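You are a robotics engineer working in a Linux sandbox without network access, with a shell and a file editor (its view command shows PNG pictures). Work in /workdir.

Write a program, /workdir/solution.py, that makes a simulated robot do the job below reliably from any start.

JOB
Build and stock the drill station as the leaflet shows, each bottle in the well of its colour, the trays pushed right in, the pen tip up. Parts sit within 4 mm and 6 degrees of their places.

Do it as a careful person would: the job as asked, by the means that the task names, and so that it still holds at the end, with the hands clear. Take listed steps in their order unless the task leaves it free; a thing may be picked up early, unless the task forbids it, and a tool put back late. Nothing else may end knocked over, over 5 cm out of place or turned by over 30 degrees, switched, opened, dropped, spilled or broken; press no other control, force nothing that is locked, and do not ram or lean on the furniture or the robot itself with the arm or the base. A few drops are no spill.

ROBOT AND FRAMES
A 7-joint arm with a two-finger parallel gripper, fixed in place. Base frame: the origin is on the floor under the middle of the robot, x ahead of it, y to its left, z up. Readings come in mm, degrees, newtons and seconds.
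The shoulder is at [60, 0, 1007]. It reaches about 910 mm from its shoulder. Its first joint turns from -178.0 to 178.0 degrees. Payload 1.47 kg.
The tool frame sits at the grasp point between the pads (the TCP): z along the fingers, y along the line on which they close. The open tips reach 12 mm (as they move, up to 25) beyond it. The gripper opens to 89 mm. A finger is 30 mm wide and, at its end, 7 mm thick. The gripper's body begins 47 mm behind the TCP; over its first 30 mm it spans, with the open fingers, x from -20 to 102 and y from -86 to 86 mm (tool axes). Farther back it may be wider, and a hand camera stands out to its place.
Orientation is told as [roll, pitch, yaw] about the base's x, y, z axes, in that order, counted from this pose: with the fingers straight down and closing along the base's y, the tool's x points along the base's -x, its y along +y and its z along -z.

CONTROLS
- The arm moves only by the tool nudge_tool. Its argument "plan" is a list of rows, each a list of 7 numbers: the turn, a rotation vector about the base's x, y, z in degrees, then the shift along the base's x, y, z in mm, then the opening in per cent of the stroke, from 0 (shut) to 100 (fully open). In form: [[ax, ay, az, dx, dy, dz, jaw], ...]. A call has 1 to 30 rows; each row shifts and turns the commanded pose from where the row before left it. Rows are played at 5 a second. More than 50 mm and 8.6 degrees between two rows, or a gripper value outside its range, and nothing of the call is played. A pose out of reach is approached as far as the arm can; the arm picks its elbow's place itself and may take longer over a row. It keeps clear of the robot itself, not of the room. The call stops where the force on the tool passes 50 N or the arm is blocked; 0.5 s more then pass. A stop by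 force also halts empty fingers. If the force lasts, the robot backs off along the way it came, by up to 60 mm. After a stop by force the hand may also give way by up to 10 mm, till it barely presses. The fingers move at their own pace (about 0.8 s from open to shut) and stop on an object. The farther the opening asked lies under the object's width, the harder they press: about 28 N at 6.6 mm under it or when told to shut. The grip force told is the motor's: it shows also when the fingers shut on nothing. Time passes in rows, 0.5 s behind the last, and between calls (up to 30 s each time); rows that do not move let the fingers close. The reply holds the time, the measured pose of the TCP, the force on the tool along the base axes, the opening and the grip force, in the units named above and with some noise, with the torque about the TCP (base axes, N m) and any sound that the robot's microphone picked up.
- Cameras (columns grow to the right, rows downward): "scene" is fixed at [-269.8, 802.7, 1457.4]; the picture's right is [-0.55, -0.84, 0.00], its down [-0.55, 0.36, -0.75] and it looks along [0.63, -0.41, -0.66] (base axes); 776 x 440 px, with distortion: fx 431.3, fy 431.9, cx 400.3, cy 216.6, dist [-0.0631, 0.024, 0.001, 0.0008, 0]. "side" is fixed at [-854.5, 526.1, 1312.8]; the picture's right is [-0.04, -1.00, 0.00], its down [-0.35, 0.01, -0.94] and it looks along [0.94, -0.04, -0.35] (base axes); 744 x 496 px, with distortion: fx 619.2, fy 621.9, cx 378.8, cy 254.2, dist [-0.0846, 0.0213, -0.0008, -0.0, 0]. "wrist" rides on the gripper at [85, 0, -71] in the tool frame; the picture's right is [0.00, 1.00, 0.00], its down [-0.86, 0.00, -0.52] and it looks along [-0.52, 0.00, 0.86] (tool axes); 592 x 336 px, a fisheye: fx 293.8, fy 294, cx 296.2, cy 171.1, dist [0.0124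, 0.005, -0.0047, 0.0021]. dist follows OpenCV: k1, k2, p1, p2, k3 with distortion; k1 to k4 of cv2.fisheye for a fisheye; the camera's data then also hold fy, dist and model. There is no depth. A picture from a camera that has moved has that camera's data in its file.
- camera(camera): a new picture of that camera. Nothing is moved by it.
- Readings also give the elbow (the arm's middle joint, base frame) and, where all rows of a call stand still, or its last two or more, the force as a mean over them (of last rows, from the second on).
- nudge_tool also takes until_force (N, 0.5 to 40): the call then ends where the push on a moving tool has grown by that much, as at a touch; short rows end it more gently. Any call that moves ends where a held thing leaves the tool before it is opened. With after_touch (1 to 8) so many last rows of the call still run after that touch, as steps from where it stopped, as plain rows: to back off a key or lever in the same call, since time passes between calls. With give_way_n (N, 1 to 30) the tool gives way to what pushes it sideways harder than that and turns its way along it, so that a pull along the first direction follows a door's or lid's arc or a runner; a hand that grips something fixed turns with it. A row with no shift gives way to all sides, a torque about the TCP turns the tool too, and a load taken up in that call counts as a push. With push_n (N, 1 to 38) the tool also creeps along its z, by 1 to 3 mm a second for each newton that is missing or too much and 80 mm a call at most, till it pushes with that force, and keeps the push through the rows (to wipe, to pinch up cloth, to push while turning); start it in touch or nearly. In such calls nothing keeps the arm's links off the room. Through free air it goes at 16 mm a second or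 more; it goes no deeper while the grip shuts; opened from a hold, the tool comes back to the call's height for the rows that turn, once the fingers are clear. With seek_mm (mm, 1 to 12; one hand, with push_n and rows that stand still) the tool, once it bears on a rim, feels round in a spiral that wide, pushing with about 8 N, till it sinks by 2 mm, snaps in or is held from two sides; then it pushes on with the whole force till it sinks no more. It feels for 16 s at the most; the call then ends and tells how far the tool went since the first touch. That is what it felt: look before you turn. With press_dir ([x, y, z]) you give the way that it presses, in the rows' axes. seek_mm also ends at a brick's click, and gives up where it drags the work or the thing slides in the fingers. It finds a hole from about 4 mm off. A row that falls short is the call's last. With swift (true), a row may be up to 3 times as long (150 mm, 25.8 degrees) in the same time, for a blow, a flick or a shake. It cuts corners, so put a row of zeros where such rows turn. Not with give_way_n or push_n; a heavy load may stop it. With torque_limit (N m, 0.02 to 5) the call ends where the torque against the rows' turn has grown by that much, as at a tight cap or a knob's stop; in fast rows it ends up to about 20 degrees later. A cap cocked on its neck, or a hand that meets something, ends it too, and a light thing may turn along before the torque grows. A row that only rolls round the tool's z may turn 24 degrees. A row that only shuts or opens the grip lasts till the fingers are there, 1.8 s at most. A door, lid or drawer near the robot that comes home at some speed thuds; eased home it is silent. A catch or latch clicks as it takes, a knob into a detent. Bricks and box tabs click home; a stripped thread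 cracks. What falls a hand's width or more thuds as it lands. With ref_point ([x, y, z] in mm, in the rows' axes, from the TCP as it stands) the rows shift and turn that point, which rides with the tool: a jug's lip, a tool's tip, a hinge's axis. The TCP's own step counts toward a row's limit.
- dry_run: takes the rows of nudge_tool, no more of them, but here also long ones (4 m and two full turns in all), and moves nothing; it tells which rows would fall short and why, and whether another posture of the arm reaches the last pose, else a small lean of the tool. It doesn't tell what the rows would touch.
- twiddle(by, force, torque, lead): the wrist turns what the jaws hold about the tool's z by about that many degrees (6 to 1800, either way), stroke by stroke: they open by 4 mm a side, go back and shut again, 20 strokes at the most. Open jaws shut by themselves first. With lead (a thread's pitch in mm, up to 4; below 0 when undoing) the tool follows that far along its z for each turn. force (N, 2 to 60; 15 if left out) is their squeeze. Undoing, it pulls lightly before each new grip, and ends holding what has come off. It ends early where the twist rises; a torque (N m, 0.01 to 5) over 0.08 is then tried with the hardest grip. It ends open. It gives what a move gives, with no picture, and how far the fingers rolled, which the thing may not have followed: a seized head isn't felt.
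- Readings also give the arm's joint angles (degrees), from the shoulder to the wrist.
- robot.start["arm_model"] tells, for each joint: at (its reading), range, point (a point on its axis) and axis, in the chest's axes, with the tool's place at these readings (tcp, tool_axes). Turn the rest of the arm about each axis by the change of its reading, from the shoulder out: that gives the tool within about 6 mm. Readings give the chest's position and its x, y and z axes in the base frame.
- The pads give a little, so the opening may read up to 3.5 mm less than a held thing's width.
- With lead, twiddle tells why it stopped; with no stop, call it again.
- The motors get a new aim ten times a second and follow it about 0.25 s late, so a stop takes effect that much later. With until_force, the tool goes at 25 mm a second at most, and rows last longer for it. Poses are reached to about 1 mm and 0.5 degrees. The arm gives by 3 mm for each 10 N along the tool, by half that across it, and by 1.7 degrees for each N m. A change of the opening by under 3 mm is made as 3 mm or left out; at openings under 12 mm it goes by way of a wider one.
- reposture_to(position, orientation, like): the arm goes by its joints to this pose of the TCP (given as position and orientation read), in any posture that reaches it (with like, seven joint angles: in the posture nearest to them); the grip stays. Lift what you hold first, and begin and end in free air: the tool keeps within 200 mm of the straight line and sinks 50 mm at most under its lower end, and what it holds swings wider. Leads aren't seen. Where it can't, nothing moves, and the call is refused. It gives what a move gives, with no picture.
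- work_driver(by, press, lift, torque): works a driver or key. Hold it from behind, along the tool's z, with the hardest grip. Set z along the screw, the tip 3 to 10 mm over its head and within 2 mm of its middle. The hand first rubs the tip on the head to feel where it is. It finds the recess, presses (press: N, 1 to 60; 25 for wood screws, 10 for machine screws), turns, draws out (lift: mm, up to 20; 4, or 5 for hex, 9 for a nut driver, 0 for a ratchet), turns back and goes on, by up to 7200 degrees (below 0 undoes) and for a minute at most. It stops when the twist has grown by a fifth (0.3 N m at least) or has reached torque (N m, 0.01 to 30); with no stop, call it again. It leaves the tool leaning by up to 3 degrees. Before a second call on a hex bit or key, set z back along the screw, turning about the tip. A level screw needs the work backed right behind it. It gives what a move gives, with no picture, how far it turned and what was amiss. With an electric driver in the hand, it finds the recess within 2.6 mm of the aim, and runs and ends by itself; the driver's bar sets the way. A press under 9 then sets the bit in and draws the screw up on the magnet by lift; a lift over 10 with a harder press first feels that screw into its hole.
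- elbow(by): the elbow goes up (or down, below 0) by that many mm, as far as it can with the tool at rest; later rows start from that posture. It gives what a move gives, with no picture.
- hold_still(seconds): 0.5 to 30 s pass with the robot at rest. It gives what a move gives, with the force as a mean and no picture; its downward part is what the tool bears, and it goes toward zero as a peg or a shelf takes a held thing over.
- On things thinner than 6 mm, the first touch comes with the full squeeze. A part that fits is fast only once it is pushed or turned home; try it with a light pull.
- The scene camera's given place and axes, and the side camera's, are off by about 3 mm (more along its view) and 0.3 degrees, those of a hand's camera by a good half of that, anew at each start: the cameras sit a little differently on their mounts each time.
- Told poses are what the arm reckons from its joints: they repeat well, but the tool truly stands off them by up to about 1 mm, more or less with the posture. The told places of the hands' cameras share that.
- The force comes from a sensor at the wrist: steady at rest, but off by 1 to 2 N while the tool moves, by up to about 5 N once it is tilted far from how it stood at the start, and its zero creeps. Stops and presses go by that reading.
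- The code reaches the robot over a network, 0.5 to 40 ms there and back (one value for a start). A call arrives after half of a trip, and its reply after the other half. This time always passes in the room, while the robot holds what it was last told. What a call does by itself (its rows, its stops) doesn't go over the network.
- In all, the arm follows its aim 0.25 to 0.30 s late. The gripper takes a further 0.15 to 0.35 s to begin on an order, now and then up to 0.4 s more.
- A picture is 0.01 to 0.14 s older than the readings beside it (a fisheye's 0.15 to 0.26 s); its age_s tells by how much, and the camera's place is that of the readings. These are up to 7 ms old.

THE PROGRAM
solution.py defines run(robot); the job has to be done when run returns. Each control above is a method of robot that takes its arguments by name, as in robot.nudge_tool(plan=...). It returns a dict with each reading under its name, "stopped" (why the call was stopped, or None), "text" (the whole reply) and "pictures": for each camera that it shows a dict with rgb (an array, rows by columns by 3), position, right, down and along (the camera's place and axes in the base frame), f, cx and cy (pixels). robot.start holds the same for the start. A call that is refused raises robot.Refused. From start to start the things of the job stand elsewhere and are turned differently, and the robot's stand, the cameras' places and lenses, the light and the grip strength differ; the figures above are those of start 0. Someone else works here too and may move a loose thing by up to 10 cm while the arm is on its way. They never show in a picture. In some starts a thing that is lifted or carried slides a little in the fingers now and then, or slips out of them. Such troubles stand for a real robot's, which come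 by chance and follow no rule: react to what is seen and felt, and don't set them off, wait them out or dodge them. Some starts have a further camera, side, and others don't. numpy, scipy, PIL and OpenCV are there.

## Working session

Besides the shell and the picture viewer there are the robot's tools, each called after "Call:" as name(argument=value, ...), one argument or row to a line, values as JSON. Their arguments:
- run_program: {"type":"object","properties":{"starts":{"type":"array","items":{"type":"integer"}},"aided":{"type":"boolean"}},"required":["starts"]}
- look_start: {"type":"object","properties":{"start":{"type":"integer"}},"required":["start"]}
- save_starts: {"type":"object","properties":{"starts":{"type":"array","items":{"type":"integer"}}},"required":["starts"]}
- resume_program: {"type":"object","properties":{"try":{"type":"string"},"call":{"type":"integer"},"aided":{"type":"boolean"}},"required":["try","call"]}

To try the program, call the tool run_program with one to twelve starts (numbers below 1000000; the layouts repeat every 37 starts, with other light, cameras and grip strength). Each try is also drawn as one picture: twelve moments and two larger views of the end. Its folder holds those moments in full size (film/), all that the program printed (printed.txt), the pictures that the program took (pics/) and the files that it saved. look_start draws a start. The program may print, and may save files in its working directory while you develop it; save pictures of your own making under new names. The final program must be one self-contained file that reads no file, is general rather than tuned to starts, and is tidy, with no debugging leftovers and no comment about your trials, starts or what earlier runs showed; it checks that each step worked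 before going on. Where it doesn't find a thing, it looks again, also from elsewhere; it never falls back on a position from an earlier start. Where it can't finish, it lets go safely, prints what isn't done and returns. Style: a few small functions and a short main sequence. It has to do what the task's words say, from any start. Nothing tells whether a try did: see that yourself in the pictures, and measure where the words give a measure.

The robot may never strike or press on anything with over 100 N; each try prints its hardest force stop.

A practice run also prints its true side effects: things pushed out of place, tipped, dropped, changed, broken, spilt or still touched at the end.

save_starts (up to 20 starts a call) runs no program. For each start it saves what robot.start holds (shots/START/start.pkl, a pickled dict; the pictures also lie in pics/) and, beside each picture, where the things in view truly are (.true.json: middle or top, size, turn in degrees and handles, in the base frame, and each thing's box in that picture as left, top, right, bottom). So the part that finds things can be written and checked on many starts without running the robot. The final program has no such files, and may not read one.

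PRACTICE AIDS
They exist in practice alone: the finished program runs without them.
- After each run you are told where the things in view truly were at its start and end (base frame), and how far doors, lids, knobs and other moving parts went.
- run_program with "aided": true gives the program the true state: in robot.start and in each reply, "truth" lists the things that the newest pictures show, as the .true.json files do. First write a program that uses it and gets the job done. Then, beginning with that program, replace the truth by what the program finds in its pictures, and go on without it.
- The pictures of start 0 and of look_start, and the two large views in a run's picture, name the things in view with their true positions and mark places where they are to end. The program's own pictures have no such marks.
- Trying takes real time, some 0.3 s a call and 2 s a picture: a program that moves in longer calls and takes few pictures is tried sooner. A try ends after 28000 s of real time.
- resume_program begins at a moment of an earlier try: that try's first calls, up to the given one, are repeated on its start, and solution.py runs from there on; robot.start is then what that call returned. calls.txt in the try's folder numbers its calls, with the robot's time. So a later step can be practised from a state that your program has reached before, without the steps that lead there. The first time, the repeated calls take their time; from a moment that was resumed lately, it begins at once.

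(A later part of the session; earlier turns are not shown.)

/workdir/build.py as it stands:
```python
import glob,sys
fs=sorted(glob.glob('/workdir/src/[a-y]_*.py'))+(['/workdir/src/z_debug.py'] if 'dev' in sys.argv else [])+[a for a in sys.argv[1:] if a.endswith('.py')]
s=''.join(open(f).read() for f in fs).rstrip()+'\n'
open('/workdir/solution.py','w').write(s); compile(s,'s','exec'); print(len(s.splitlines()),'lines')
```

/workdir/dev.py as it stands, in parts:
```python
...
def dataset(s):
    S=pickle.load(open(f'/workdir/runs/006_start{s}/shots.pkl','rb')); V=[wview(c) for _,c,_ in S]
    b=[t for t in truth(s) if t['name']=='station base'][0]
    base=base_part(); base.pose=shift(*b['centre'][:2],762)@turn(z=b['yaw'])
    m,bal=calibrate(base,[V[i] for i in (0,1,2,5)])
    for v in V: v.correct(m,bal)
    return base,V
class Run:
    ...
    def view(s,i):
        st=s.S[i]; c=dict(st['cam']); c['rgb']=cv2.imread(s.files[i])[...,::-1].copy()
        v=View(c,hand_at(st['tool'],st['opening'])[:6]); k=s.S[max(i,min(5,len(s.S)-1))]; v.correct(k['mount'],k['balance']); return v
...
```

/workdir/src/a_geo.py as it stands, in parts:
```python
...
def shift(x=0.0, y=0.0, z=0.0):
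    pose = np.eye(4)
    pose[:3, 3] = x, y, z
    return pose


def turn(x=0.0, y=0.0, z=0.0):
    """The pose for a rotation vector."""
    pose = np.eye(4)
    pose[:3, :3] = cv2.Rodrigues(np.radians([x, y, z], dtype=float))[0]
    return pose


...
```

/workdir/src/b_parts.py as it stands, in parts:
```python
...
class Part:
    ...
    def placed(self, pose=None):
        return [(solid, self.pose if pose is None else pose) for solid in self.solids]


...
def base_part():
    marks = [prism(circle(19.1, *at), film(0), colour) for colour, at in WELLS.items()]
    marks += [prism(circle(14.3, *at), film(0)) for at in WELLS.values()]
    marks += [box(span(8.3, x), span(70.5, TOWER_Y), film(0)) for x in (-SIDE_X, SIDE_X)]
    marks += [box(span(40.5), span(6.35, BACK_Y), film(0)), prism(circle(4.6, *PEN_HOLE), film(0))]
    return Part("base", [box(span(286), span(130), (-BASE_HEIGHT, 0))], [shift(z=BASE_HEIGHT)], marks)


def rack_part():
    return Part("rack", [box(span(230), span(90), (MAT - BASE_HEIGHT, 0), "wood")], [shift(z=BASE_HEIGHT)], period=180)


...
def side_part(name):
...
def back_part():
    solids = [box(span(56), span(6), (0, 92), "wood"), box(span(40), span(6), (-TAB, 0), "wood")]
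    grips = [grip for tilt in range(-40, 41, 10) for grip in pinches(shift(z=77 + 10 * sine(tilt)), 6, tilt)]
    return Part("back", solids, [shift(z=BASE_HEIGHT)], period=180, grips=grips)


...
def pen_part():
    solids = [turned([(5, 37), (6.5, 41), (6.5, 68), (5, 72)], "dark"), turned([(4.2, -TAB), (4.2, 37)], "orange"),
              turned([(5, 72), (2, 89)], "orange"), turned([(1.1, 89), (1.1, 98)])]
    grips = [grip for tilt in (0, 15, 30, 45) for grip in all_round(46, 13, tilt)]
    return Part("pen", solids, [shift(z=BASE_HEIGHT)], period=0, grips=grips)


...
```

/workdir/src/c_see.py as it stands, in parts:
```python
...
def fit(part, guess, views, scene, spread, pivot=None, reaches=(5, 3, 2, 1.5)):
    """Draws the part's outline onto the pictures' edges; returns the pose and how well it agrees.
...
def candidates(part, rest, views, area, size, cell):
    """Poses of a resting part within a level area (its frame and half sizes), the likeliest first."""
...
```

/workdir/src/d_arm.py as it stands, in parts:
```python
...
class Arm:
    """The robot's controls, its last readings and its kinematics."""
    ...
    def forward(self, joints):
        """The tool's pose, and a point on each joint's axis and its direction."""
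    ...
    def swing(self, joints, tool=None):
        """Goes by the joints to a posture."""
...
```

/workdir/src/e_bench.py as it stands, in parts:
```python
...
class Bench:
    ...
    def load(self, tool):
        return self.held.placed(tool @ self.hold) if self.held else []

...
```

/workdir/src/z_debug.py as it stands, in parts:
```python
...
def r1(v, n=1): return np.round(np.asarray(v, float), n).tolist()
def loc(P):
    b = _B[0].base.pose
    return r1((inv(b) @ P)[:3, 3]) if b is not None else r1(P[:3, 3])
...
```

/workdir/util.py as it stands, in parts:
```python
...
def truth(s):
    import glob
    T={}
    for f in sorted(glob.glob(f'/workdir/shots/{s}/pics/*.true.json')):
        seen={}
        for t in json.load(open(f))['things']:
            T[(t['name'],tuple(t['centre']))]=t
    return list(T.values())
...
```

```bash
cd /workdir; grep "swing\|SETBACK" runs/008_start0/log.txt | tail -8 | cut -c1-200; tail -4 runs/008_start0/calls.txt | cut -c1-400; python - <<'E'
from dev import *
s=load(0); print(s['arm_model']); print(s['text'][:1500])
E
```

```text
 190.7    swing [-8.7, 44.6, 235.9] err [-0.4, -0.1, 0.3] [-0.1, -0.0, 0.0] F [-0.1, 0.3, -0.7] w 6.1 J[60.0, 40.0, -3.0, 57.0, -18.0, 86.0, 99.0] dJ 0  
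 214.6    swing [240.9, -203.9, 101.3] err [-0.4, 0.2, -0.5] [0.1, 0.1, -0.0] F [-0.4, 0.0, 0.1] w 59.7 J[20.0, 8.0, -1.0, 126.0, 0.0, 46.0, -14.0] dJ 1  
 230.1    swing [144.8, -77.3, 186.6] err [] [] F [-0.1, -0.3, -0.8] w 42.6 J[32.0, 12.0, 3.0, 107.0, -1.0, 56.0, 46.0] dJ 3  
 232.2    swing [-0.4, -7.9, 174.7] err [-0.2, 0.3, -0.7] [0.0, 0.0, 0.1] F [-0.1, -0.2, -0.8] w 42.6 J[50.0, 26.0, 0.0, 88.0, -0.0, 67.0, 104.0] dJ 0  
 250.7    swing [-109.1, -1.0, 187.4] err [] [] F [-0.3, -0.4, -0.3] w 30.0 J[62.0, 20.0, 0.0, 97.0, -6.0, 52.0, -16.0] dJ 2  
 253.9    swing [-226.2, -27.8, 97.0] err [-0.3, 0.6, -0.2] [0.0, 0.1, -0.1] F [-0.3, -0.6, -0.2] w 30.0 J[79.0, 27.0, -6.0, 104.0, -9.0, 38.0, -138.0] dJ 2  
 269.0    swing [-147.2, 51.0, 186.8] err [] [] F [-0.1, -0.6, -0.1] w 14.1 J[94.0, 26.0, -42.0, 109.0, -75.0, -7.0, -88.0] dJ 1  
 269.0 SETBACK a move was refused: it found no way there; nothing moved
143 263.6 s nudge_tool
144 265.6 s nudge_tool
145 266.8 s nudge_tool
146 269.0 s reposture_to
{'at': [89.07, -19.94, 1.59, 117.16, 0.53, 82.79, -89.42], 'range': [[-175.0, 175.0], [-116.0, 118.0], [-175.0, 175.0], [-3.0, 181.0], [-175.0, 175.0], [-95.0, 178.0], [-175.0, 175.0]], 'point': [[60.0, 0.0, 0.0], [60.0, 0.0, 0.0], [58.4, -99.9, 275.4], [57.7, -50.6, 293.3], [54.0, 298.9, 327.1], [54.0, 298.9, 327.1], [53.4, 374.9, 230.1]], 'axis': [[0.0, 0.0, 1.0], [-0.9999, 0.0163, 0.0], [-0.0056, -0.341, 0.94], [-0.9999, -0.0098, -0.0095], [-0.0085, 0.992, -0.1258], [-1.0, -0.0086, -0.0004], [0.0004, -0.0003, -1.0]], 'slides': [False, False, False, False, False, False, False], 'tcp': [53.4, 374.8, 80.3], 'tool_axes': [[-1.0, 0.0015, -0.0004], [0.0015, 1.0, -0.0003], [0.0004, -0.0003, -1.0]]}
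time_s: 0.0
position: [53.4, 374.7, 1087.4]
orientation: [0.0, 0.0, -0.1]
force: [0.0, 0.0, 0.0]
wrist_torque: [0.0, 0.0, 0.0]
gripper_width: 88.9
grasp_force: 0.1
joint angles: [89.1, -19.9, 1.6, 117.2, 0.5, 82.8, -89.4]
elbow: [58.1, -51.1, 1300.1]
chest position: [-0.1, -0.1, 1007.0]
chest axes: [[1.0, 0.0, 0.0], [0.0, 1.0, 0.0], [0.0, 0.0, 1.0]]
```

View /workdir/runs/008_start0/film.png

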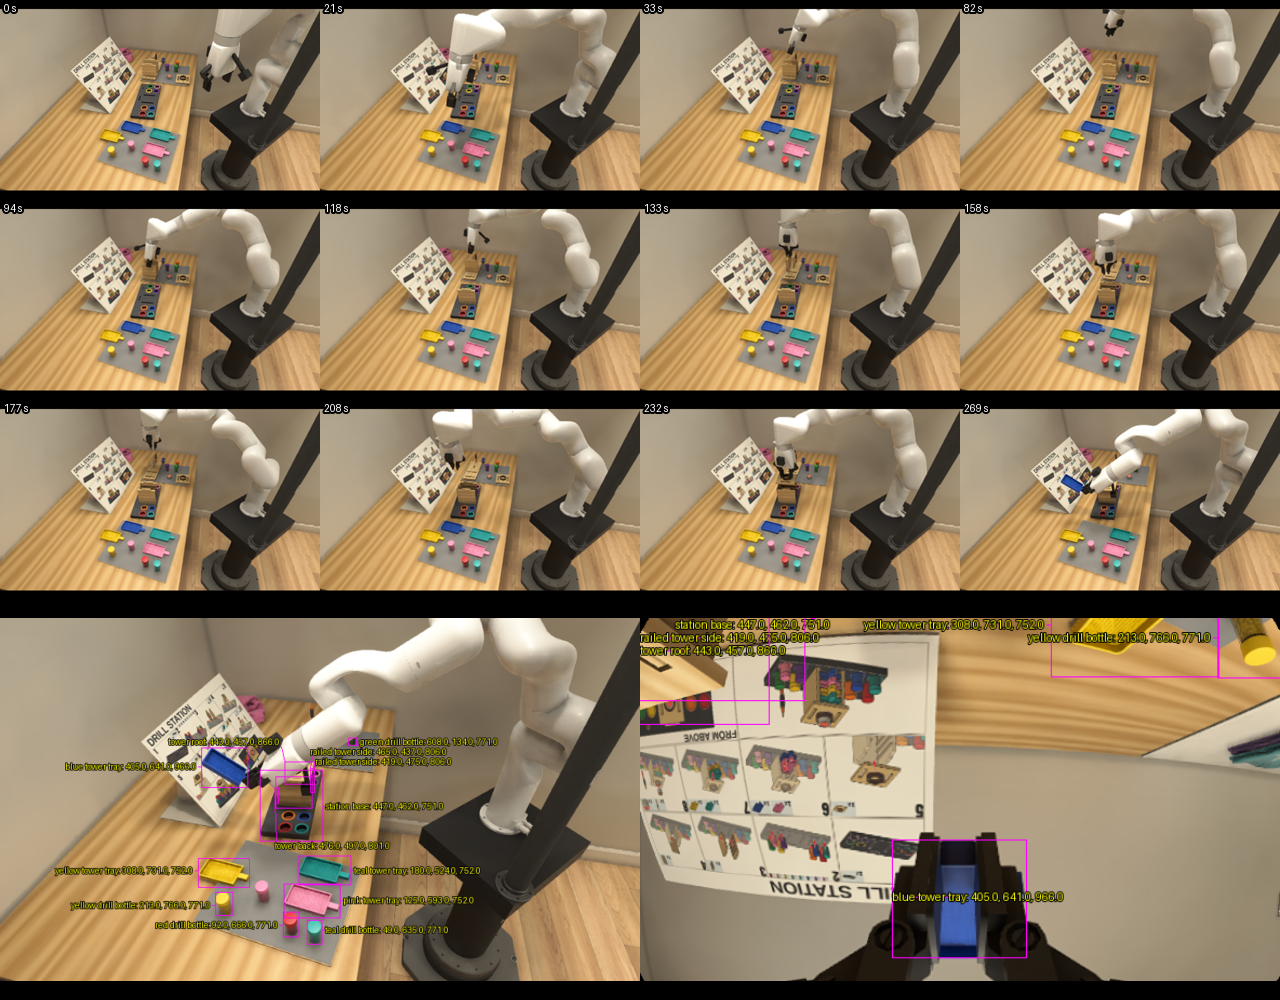

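```bash
cd /workdir; cat > x1.py <<'E'
def run(robot):
    print(robot.start.keys())
    arm = Arm(robot); b = type("B", (), {})(); b.base = base_part(); b.base.pose = shift(447.9, 462.3, 761.7) @ turn(z=-39.6); _B[0] = b
    q0 = arm.joints.copy(); print(q0)
    goal = np.array([113.0, 26.0, -82.0, 115.0, -140.0, -52.0, -38.0])
    def go(q):
        q = np.array(q, float)
        try:
            r = arm.swing(q); print("OK ", r1(q, 0), "got", r1(arm.joints, 0), loc(arm.tool), r); return True
        except Setback as e:
            print("REF", r1(q, 0), loc(arm.forward(q)[0]), str(e)[20:]); return False
    for s in (1, 0.75, 0.5, 0.25):
        if go(q0 + s * (goal - q0)): go(q0)
    for q in ([90, 0, -50, 110, -140, -50, -38], [80, 0, -30, 110, -150, -50, -38], [70, 0, -10, 110, -160, -50, -38], [70, -10, -10, 105, -160, -60, -20],[70, -10, -10, 105, -160, -70, -20], [70, -10, -10, 105, -160, -80, -20],[70, -10, -10, 105, -160, -80, 70],[70, -10, -10, 105, -160, -80, 150]):
        go(q)
E
python build.py dev x1.py
```

```text
1229 lines
```

Call:
resume_program(
  try="008_start0",
  call=146,
  aided=true,
)

```text
start 0: the program ran to its end; ended at 272 s after 13 calls; force stops 0; side effects: station tray blue is still touched; picture: runs/009_start0/film.png
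truly, at the start (base frame, mm): station base middle [447.0, 462.0, 751.0], turned -40.0 degrees; railed tower side middle [642.0, 334.0, 806.0], turned -45.0 degrees; railed tower side middle [684.0, 291.0, 806.0], turned -45.0 degrees; tower back middle [732.0, 244.0, 801.0], turned -45.0 degrees; tower roof middle [503.0, 152.0, 756.0], turned -132.0 degrees; blue tower tray middle [301.0, 622.0, 752.0], turned -51.0 degrees; pink tower tray middle [125.0, 593.0, 752.0], turned -51.0 degrees; yellow tower tray middle [308.0, 731.0, 752.0], turned -50.0 degrees; teal tower tray middle [180.0, 524.0, 752.0], turned -51.0 degrees; red drill bottle middle [92.0, 666.0, 771.0], turned 132.0 degrees; orange drill bottle middle [652.0, 91.0, 771.0], turned -45.0 degrees; yellow drill bottle middle [213.0, 766.0, 771.0], turned -51.0 degrees; green drill bottle middle [608.0, 134.0, 771.0], turned -45.0 degrees; teal drill bottle middle [49.0, 635.0, 771.0], turned -51.0 degrees; blue drill bottle middle [783.0, 134.0, 754.0], turned 52.0 degrees; purple drill bottle middle [654.0, 180.0, 771.0], turned -45.0 degrees
truly, at the end (base frame, mm): station base middle [447.0, 462.0, 751.0], turned -40.0 degrees; railed tower side middle [419.0, 475.0, 806.0], turned -40.0 degrees; railed tower side middle [465.0, 437.0, 806.0], turned 140.0 degrees; tower back middle [476.0, 497.0, 801.0], turned -39.0 degrees; tower roof middle [443.0, 457.0, 866.0], turned 140.0 degrees; blue tower tray middle [405.0, 641.0, 966.0], turned -40.0 degrees; pink tower tray middle [125.0, 593.0, 752.0], turned -51.0 degrees; yellow tower tray middle [308.0, 731.0, 752.0], turned -50.0 degrees; teal tower tray middle [180.0, 524.0, 752.0], turned -51.0 degrees; red drill bottle middle [92.0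, 666.0, 771.0], turned 132.0 degrees; orange drill bottle middle [652.0, 91.0, 771.0], turned -45.0 degrees; yellow drill bottle middle [213.0, 766.0, 771.0], turned -51.0 degrees; green drill bottle middle [608.0, 134.0, 771.0], turned -45.0 degrees; teal drill bottle middle [49.0, 635.0, 771.0], turned -51.0 degrees; blue drill bottle middle [783.0, 134.0, 754.0], turned 52.0 degrees; purple drill bottle middle [654.0, 180.0, 771.0], turned -45.0 degrees
dict_keys(['stopped', 'text', 'time_s', 'position', 'orientation', 'force', 'wrist_torque', 'gripper_width', 'grasp_force', 'joint angles', 'elbow', 'chest position', 'chest axes', 'truth', 'pictures', 'arm_model'])
[ 94.4  26.4 -42.3 109.1 -75.4  -6.7 -87.9]
REF [113.0, 26.0, -82.0, 115.0, -140.0, -52.0, -38.0] [-3.1, -181.3, 164.4] it found no way there; nothing moved
REF [108.0, 26.0, -72.0, 114.0, -124.0, -41.0, -50.0] [-59.3, -101.7, 159.6] it found no way there; nothing moved
REF [104.0, 26.0, -62.0, 112.0, -108.0, -29.0, -63.0] [-104.4, -34.6, 168.5] it found no way there; nothing moved
OK  [99.0, 26.0, -52.0, 111.0, -92.0, -18.0, -75.0] got [97.0, 25.0, -50.0, 110.0, -93.0, -17.0, -75.0] [-133.5, 17.1, 180.8] None
OK  [94.0, 26.0, -42.0, 109.0, -75.0, -7.0, -88.0] got [93.0, 26.0, -40.0, 108.0, -79.0, -6.0, -84.0] [-147.0, 50.9, 187.4] None
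REF [90.0, 0.0, -50.0, 110.0, -140.0, -50.0, -38.0] [-76.4, -150.3, 288.3] it found no way there; nothing moved
REF [80.0, 0.0, -30.0, 110.0, -150.0, -50.0, -38.0] [-120.1, -178.1, 266.0] it found no way there; nothing moved
REF [70.0, 0.0, -10.0, 110.0, -160.0, -50.0, -38.0] [-154.1, -204.4, 249.5] it found no way there; nothing moved
REF [70.0, -10.0, -10.0, 105.0, -160.0, -60.0, -20.0] [-151.2, -237.5, 351.1] it found no way there; nothing moved
REF [70.0, -10.0, -10.0, 105.0, -160.0, -70.0, -20.0] [-145.7, -282.2, 349.4] it found no way there; nothing moved
REF [70.0, -10.0, -10.0, 105.0, -160.0, -80.0, -20.0] [-137.4, -326.1, 355.0] it found no way there; nothing moved
REF [70.0, -10.0, -10.0, 105.0, -160.0, -80.0, 70.0] [-137.5, -326.1, 355.1] it found no way there; nothing moved
REF [70.0, -10.0, -10.0, 105.0, -160.0, -80.0, 150.0] [-137.5, -326.0, 355.1] it found no way there; nothing moved
```

```bash
cd /workdir; grep -h "swing" runs/007_start*/log.txt runs/008_start*/log.txt | grep -o "J\[.*" | awk -F'[][,]' '{ if ($7<10) print }' | head -30; ls runs; grep -l "" runs/00[1-6]*/printed.txt | head -3
```

```text
J[-104.0, 16.0, 76.0, 127.0, -132.0, -11.0, 51.0] dJ 8  
J[-103.0, 47.0, 74.0, 148.0, -129.0, -12.0, 47.0] dJ 12  
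J[-102.0, 15.0, 74.0, 126.0, -129.0, -13.0, 48.0] dJ 6  
J[94.0, 26.0, -42.0, 109.0, -75.0, -7.0, -88.0] dJ 1  
003_start0
004_start0
005_start0
006_start1
006_start12
006_start16
006_start2
006_start24
006_start28
006_start3
006_start4
007_start0
007_start1
008_start0
008_start3
009_start0
runs/003_start0/printed.txt
runs/004_start0/printed.txt
runs/005_start0/printed.txt
```

```bash
cd /workdir; cat > x1.py <<'E'
def run(robot):
    arm = Arm(robot); b = type("B", (), {})(); b.base = base_part(); b.base.pose = shift(447.9, 462.3, 761.7) @ turn(z=-39.6); _B[0] = b
    def go(q):
        q = np.array(q, float)
        try:
            r = arm.swing(q); print("OK ", r1(q, 0), "got", r1(arm.joints, 0), r or ""); return True
        except Setback as e:
            print("REF", r1(q, 0), str(e)[20:]); return False
    go([70, -10, 0, 90, 0, 80, -90]); go([60, -10, 0, 90, 0, 40, -90])
    for j5 in (0, -60, -120, -160):
        go([60, -10, 0, 90, j5, 10, -90])
        for j6 in (-10, -25, -40, -60, -80):
            if not go([60, -10, 0, 90, j5, j6, -90]): break
        go([60, -10, 0, 90, j5, 10, -90])
E
python build.py dev x1.py
```

```text
1228 lines
```

Call:
run_program(
  starts=[0],
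  aided=true,
)

```text
start 0: the program ran to its end; ended at 44 s after 30 calls; force stops 0; side effects: none; picture: runs/010_start0/film.png
truly, at the start (base frame, mm): station base middle [447.0, 462.0, 751.0], turned -40.0 degrees; railed tower side middle [642.0, 334.0, 806.0], turned -45.0 degrees; railed tower side middle [684.0, 291.0, 806.0], turned -45.0 degrees; tower back middle [732.0, 244.0, 801.0], turned -45.0 degrees; tower roof middle [503.0, 152.0, 756.0], turned -132.0 degrees; blue tower tray middle [301.0, 622.0, 752.0], turned -51.0 degrees; pink tower tray middle [125.0, 593.0, 752.0], turned -51.0 degrees; yellow tower tray middle [308.0, 731.0, 752.0], turned -50.0 degrees; teal tower tray middle [180.0, 524.0, 752.0], turned -51.0 degrees; red drill bottle middle [92.0, 666.0, 771.0], turned 132.0 degrees; orange drill bottle middle [652.0, 91.0, 771.0], turned -45.0 degrees; yellow drill bottle middle [213.0, 766.0, 771.0], turned -51.0 degrees; green drill bottle middle [608.0, 134.0, 771.0], turned -45.0 degrees; teal drill bottle middle [49.0, 635.0, 771.0], turned -51.0 degrees; blue drill bottle middle [783.0, 134.0, 754.0], turned 52.0 degrees; purple drill bottle middle [654.0, 180.0, 771.0], turned -45.0 degrees
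truly, at the end (base frame, mm): station base middle [447.0, 462.0, 751.0], turned -40.0 degrees; railed tower side middle [642.0, 334.0, 806.0], turned -45.0 degrees; railed tower side middle [684.0, 291.0, 806.0], turned -45.0 degrees; tower back middle [732.0, 244.0, 801.0], turned -45.0 degrees; tower roof middle [503.0, 152.0, 756.0], turned -132.0 degrees; blue tower tray middle [301.0, 622.0, 752.0], turned -51.0 degrees; pink tower tray middle [125.0, 593.0, 752.0], turned -51.0 degrees; yellow tower tray middle [308.0, 731.0, 752.0], turned -50.0 degrees; teal tower tray middle [180.0, 524.0, 752.0], turned -51.0 degrees; red drill bottle middle [92.0, 666.0, 771.0], turned 132.0 degrees; orange drill bottle middle [652.0, 91.0, 771.0], turned -45.0 degrees; yellow drill bottle middle [213.0, 766.0, 771.0], turned -51.0 degrees; green drill bottle middle [608.0, 134.0, 771.0], turned -45.0 degrees; teal drill bottle middle [49.0, 635.0, 771.0], turned -51.0 degrees; blue drill bottle middle [783.0, 134.0, 754.0], turned 52.0 degrees; purple drill bottle middle [654.0, 180.0, 771.0], turned -45.0 degrees
.0, -40.0, -90.0] got [54.0, -10.0, 4.0, 90.0, -1.0, -40.0, -88.0] 
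OK  [60.0, -10.0, 0.0, 90.0, 0.0, -60.0, -90.0] got [59.0, -10.0, 1.0, 90.0, 0.0, -60.0, -90.0] 
OK  [60.0, -10.0, 0.0, 90.0, 0.0, -80.0, -90.0] got [58.0, -10.0, 2.0, 90.0, 0.0, -80.0, -90.0] 
OK  [60.0, -10.0, 0.0, 90.0, 0.0, 10.0, -90.0] got [63.0, -10.0, -3.0, 90.0, -2.0, 10.0, -88.0] 
OK  [60.0, -10.0, 0.0, 90.0, -60.0, 10.0, -90.0] got [55.0, -10.0, 4.0, 90.0, -58.0, 9.0, -91.0] 
OK  [60.0, -10.0, 0.0, 90.0, -60.0, -10.0, -90.0] got [60.0, -10.0, 1.0, 91.0, -54.0, -10.0, -95.0] 
OK  [60.0, -10.0, 0.0, 90.0, -60.0, -25.0, -90.0] got [57.0, -10.0, 3.0, 90.0, -59.0, -26.0, -90.0] 
OK  [60.0, -10.0, 0.0, 90.0, -60.0, -40.0, -90.0] got [57.0, -10.0, 2.0, 90.0, -59.0, -40.0, -90.0] 
OK  [60.0, -10.0, 0.0, 90.0, -60.0, -60.0, -90.0] got [58.0, -10.0, 1.0, 90.0, -60.0, -60.0, -90.0] 
OK  [60.0, -10.0, 0.0, 90.0, -60.0, -80.0, -90.0] got [59.0, -10.0, 1.0, 90.0, -60.0, -80.0, -90.0] 
OK  [60.0, -10.0, 0.0, 90.0, -60.0, 10.0, -90.0] got [58.0, -10.0, 2.0, 90.0, -60.0, 10.0, -90.0] 
OK  [60.0, -10.0, 0.0, 90.0, -120.0, 10.0, -90.0] got [56.0, -10.0, 4.0, 90.0, -121.0, 10.0, -89.0] 
OK  [60.0, -10.0, 0.0, 90.0, -120.0, -10.0, -90.0] got [61.0, -10.0, -0.0, 90.0, -124.0, -10.0, -86.0] 
OK  [60.0, -10.0, 0.0, 90.0, -120.0, -25.0, -90.0] got [63.0, -10.0, -2.0, 90.0, -122.0, -25.0, -88.0] 
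OK  [60.0, -10.0, 0.0, 90.0, -120.0, -40.0, -90.0] got [64.0, -10.0, -3.0, 90.0, -121.0, -39.0, -90.0] 
OK  [60.0, -10.0, 0.0, 90.0, -120.0, -60.0, -90.0] got [59.0, -10.0, 1.0, 90.0, -120.0, -60.0, -90.0] 
OK  [60.0, -10.0, 0.0, 90.0, -120.0, -80.0, -90.0] got [60.0, -10.0, 0.0, 90.0, -120.0, -80.0, -90.0] 
OK  [60.0, -10.0, 0.0, 90.0, -120.0, 10.0, -90.0] got [56.0, -10.0, 3.0, 90.0, -120.0, 9.0, -89.0] 
OK  [60.0, -10.0, 0.0, 90.0, -160.0, 10.0, -90.0] got [59.0, -10.0, 1.0, 90.0, -161.0, 10.0, -89.0] 
OK  [60.0, -10.0, 0.0, 90.0, -160.0, -10.0, -90.0] got [60.0, -10.0, 0.0, 90.0, -162.0, -10.0, -88.0] 
OK  [60.0, -10.0, 0.0, 90.0, -160.0, -25.0, -90.0] got [60.0, -10.0, -0.0, 90.0, -160.0, -25.0, -90.0] 
OK  [60.0, -10.0, 0.0, 90.0, -160.0, -40.0, -90.0] got [60.0, -10.0, -0.0, 90.0, -160.0, -40.0, -90.0] 
OK  [60.0, -10.0, 0.0, 90.0, -160.0, -60.0, -90.0] got [60.0, -10.0, 0.0, 90.0, -160.0, -60.0, -90.0] 
OK  [60.0, -10.0, 0.0, 90.0, -160.0, -80.0, -90.0] got [59.0, -10.0, 1.0, 90.0, -160.0, -80.0, -90.0] 
OK  [60.0, -10.0, 0.0, 90.0, -160.0, 10.0, -90.0] got [63.0, -10.0, -2.0, 90.0, -159.0, 10.0, -92.0]
```

```bash
cd /workdir; cat > x1.py <<'E'
def run(robot):
    arm = Arm(robot); b = type("B", (), {})(); b.base = base_part(); b.base.pose = shift(447.9, 462.3, 761.7) @ turn(z=-39.6); _B[0] = b
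    def go(q):
        q = np.array(q, float)
        try:
            r = arm.swing(q); print("OK ", [int(x) for x in q], "got", [int(x) for x in arm.joints], r or ""); return True
        except Setback as e:
            print("REF", [int(x) for x in q], str(e)[20:35]); return False
    q0 = arm.joints.copy()
    go(q0 + [0, -15, 0, 0, 0, 0, 0])
    go(q0 + [0, -30, 0, 0, 0, 0, 0])
    go(q0 + [0, -30, 20, -10, 0, 0, 0])
    q1 = arm.joints.copy()
    for k in range(1, 9):
        if not go(q1 + np.array([0, 0, 0, 0, -10, -7, 6]) * k): break
    go([113.0, 26.0, -82.0, 115.0, -140.0, -52.0, -38.0])
    go([90.0, 15.0, -52.0, 115.0, -140.0, -52.0, -38.0])
    go([70.0, 15.0, -22.0, 115.0, -160.0, -52.0, -10.0])
E
python build.py dev x1.py
```

```text
1232 lines
```

Call:
resume_program(
  try="008_start0",
  call=146,
  aided=true,
)

```text
start 0: the program ran to its end; ended at 287 s after 14 calls; force stops 0; side effects: station tray blue is still touched; picture: runs/011_start0/film.png
truly, at the start (base frame, mm): station base middle [447.0, 462.0, 751.0], turned -40.0 degrees; railed tower side middle [642.0, 334.0, 806.0], turned -45.0 degrees; railed tower side middle [684.0, 291.0, 806.0], turned -45.0 degrees; tower back middle [732.0, 244.0, 801.0], turned -45.0 degrees; tower roof middle [503.0, 152.0, 756.0], turned -132.0 degrees; blue tower tray middle [301.0, 622.0, 752.0], turned -51.0 degrees; pink tower tray middle [125.0, 593.0, 752.0], turned -51.0 degrees; yellow tower tray middle [308.0, 731.0, 752.0], turned -50.0 degrees; teal tower tray middle [180.0, 524.0, 752.0], turned -51.0 degrees; red drill bottle middle [92.0, 666.0, 771.0], turned 132.0 degrees; orange drill bottle middle [652.0, 91.0, 771.0], turned -45.0 degrees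; yellow drill bottle middle [213.0, 766.0, 771.0], turned -51.0 degrees; green drill bottle middle [608.0, 134.0, 771.0], turned -45.0 degrees; teal drill bottle middle [49.0, 635.0, 771.0], turned -51.0 degrees; blue drill bottle middle [783.0, 134.0, 754.0], turned 52.0 degrees; purple drill bottle middle [654.0, 180.0, 771.0], turned -45.0 degrees
truly, at the end (base frame, mm): station base middle [447.0, 462.0, 751.0], turned -40.0 degrees; railed tower side middle [419.0, 475.0, 806.0], turned -40.0 degrees; railed tower side middle [465.0, 437.0, 806.0], turned 140.0 degrees; tower back middle [476.0, 497.0, 801.0], turned -39.0 degrees; tower roof middle [443.0, 457.0, 866.0], turned 140.0 degrees; blue tower tray middle [278.0, 361.0, 846.0], turned -44.0 degrees; pink tower tray middle [125.0, 593.0, 752.0], turned -51.0 degrees; yellow tower tray middle [308.0, 731.0, 752.0], turned -50.0 degrees; teal tower tray middle [180.0, 524.0, 752.0], turned -51.0 degrees; red drill bottle middle [92.0, 666.0, 771.0], turned 132.0 degrees; orange drill bottle middle [652.0, 91.0, 771.0], turned -45.0 degrees; yellow drill bottle middle [213.0, 766.0, 771.0], turned -51.0 degrees; green drill bottle middle [608.0, 134.0, 771.0], turned -45.0 degrees; teal drill bottle middle [49.0, 635.0, 771.0], turned -51.0 degrees; blue drill bottle middle [783.0, 134.0, 754.0], turned 52.0 degrees; purple drill bottle middle [654.0, 180.0, 771.0], turned -45.0 degrees
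OK  [94, 11, -42, 109, -75, -6, -87] got [94, 11, -41, 109, -76, -6, -87] 
OK  [94, -3, -42, 109, -75, -6, -87] got [91, -3, -39, 108, -76, -7, -87] 
OK  [94, -3, -22, 99, -75, -6, -87] got [98, -3, -25, 99, -72, -6, -90] 
OK  [98, -3, -25, 99, -82, -13, -84] got [96, -4, -23, 101, -75, -13, -92] 
OK  [98, -3, -25, 99, -92, -20, -78] got [96, -3, -24, 99, -94, -20, -77] 
OK  [98, -3, -25, 99, -102, -27, -72] got [95, -4, -23, 100, -102, -27, -73] 
OK  [98, -3, -25, 99, -112, -34, -66] got [94, -3, -22, 99, -113, -34, -66] 
OK  [98, -3, -25, 99, -122, -41, -60] got [92, -3, -20, 99, -122, -41, -60] 
OK  [98, -3, -25, 99, -132, -48, -54] got [91, -3, -19, 99, -132, -49, -55] 
OK  [98, -3, -25, 99, -142, -55, -48] got [90, -3, -18, 99, -141, -56, -49] 
OK  [98, -3, -25, 99, -152, -62, -42] got [88, -3, -17, 100, -151, -62, -43] 
OK  [113, 26, -82, 115, -140, -52, -38] got [113, 25, -81, 115, -141, -51, -36] 
OK  [90, 15, -52, 115, -140, -52, -38] got [87, 14, -49, 114, -141, -51, -36] 
OK  [70, 15, -22, 115, -160, -52, -10] got [69, 14, -20, 115, -160, -51, -9]
```

```bash
cd /workdir; cat > t12.py <<'E'
from dev import *
def sets():
    for d in ('008_start0','008_start3','007_start1'):
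        R=Run(d); base=base_part(); base.pose=R.S[8]['poses']['base']; yield int(d.split('start')[1]),base,[R.view(i) for i in range(9)]
    for s in (2,4,12,16,24,28): yield (s,*dataset(s))
if __name__=='__main__':
  for s,base,V in sets():
    T=truth(s); area=base.pose@shift(0,-40,-22); scene=base.placed(); out=[]
    sides=sorted([t for t in T if 'side' in t['name']],key=lambda t:norm(np.array(t['centre'])-base.pose[:3,3]))
    R0=shift(*sides[0]['centre'][:2],762)@turn(z=sides[0]['yaw'])@shift(87)
    for p,xs in ((rack_part(),[0]),(side_part('s'),[-90,-30]),(back_part(),[40]),(pen_part(),[100])):
        C=candidates(p,p.rests[0],V,area,(620,240),2)
        for x in xs:
            P=R0@shift(x); rank=[i for i,c in enumerate(C) if norm(c[:2,3]-P[:2,3])<7 and (p.period==0 or abs(c[:3,0]@P[:3,0])>.98 and (p.period==180 or c[:3,0]@P[:3,0]>0))]
            Q,sc=fit(p,P,V,scene,[10,10,10,.01,.01,15]); Q2,sc2=fit(p,P@turn(z=180),V,scene,[10,10,10,.01,.01,15])
            out.append('%s rank %s sc %.2f/%.2f %s'%(p.name,rank[:1],sc,sc2,(inv(R0)@Q)[:3,3].round()))
    print(s,len(V),' | '.join(out),flush=True)
E
python t12.py
```

```text
0 9 rack rank [1] sc 0.66/0.66 [1. 0. 0.] | s rank [0] sc 0.68/0.35 [-89.   0.   0.] | s rank [1] sc 0.64/0.32 [-29.   1.   0.] | back rank [] sc 0.62/0.61 [41.  0. -0.] | pen rank [] sc 0.52/0.52 [101.   0.  -1.]
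3 9 rack rank [1] sc 0.57/0.57 [-0. -0.  0.] | s rank [] sc 0.57/0.33 [-91.  -0.   1.] | s rank [1] sc 0.57/0.25 [-31.  -0.   0.] | back rank [0] sc 0.58/0.57 [40. -1. -0.] | pen rank [0] sc 0.48/0.48 [100.  -0.  -1.]
1 9 rack rank [0] sc 0.66/0.66 [-0. -0. -1.] | s rank [] sc 0.58/0.30 [-90.   0.  -0.] | s rank [0] sc 0.60/0.27 [-31.   0.  -1.] | back rank [0] sc 0.74/0.74 [39. -0. -1.] | pen rank [5] sc 0.60/0.60 [100.   0.  -1.]
2 10 rack rank [1] sc 0.63/0.63 [ 0.  1. -0.] | s rank [] sc 0.66/0.37 [-89.   0.  -1.] | s rank [0] sc 0.68/0.35 [-29.   0.  -1.] | back rank [7] sc 0.58/0.58 [41.  1. -1.] | pen rank [0] sc 0.46/0.46 [101.   1.  -1.]
4 10 rack rank [1] sc 0.61/0.61 [-0.  1. -1.] | s rank [] sc 0.62/0.33 [-90.   1.  -0.] | s rank [0] sc 0.67/0.36 [-30.   1.  -1.] | back rank [0] sc 0.57/0.57 [40.  1. -1.] | pen rank [0] sc 0.56/0.56 [100.   1.  -2.]
12 10 rack rank [1] sc 0.64/0.64 [0. 1. 0.] | s rank [13] sc 0.68/0.38 [-90.   0.   1.] | s rank [1] sc 0.69/0.31 [-30.   1.   0.] | back rank [16] sc 0.56/0.56 [40.  1.  0.] | pen rank [0] sc 0.49/0.49 [100.   1.   0.]
16 10 rack rank [1] sc 0.61/0.61 [ 1. -1. -1.] | s rank [] sc 0.60/0.31 [-90.  -0.  -0.] | s rank [3] sc 0.61/0.29 [-30.  -1.  -0.] | back rank [4] sc 0.53/0.53 [41. -2.  0.] | pen rank [1] sc 0.46/0.46 [100.  -2.  -0.]
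24 10 rack rank [1] sc 0.64/0.64 [ 1.  1. -0.] | s rank [] sc 0.67/0.39 [-90.   0.   0.] | s rank [0] sc 0.68/0.37 [-30.   1.   0.] | back rank [3] sc 0.59/0.59 [40.  0. -0.] | pen rank [1] sc 0.45/0.45 [101.   0.  -0.]
28 10 rack rank [1] sc 0.59/0.59 [ 1. -0. -1.] | s rank [] sc 0.63/0.35 [-89.  -0.  -1.] | s rank [0] sc 0.62/0.29 [-30.  -0.  -1.] | back rank [3] sc 0.61/0.61 [40. -0. -2.] | pen rank [2] sc 0.45/0.45 [101.  -1.  -2.]
```

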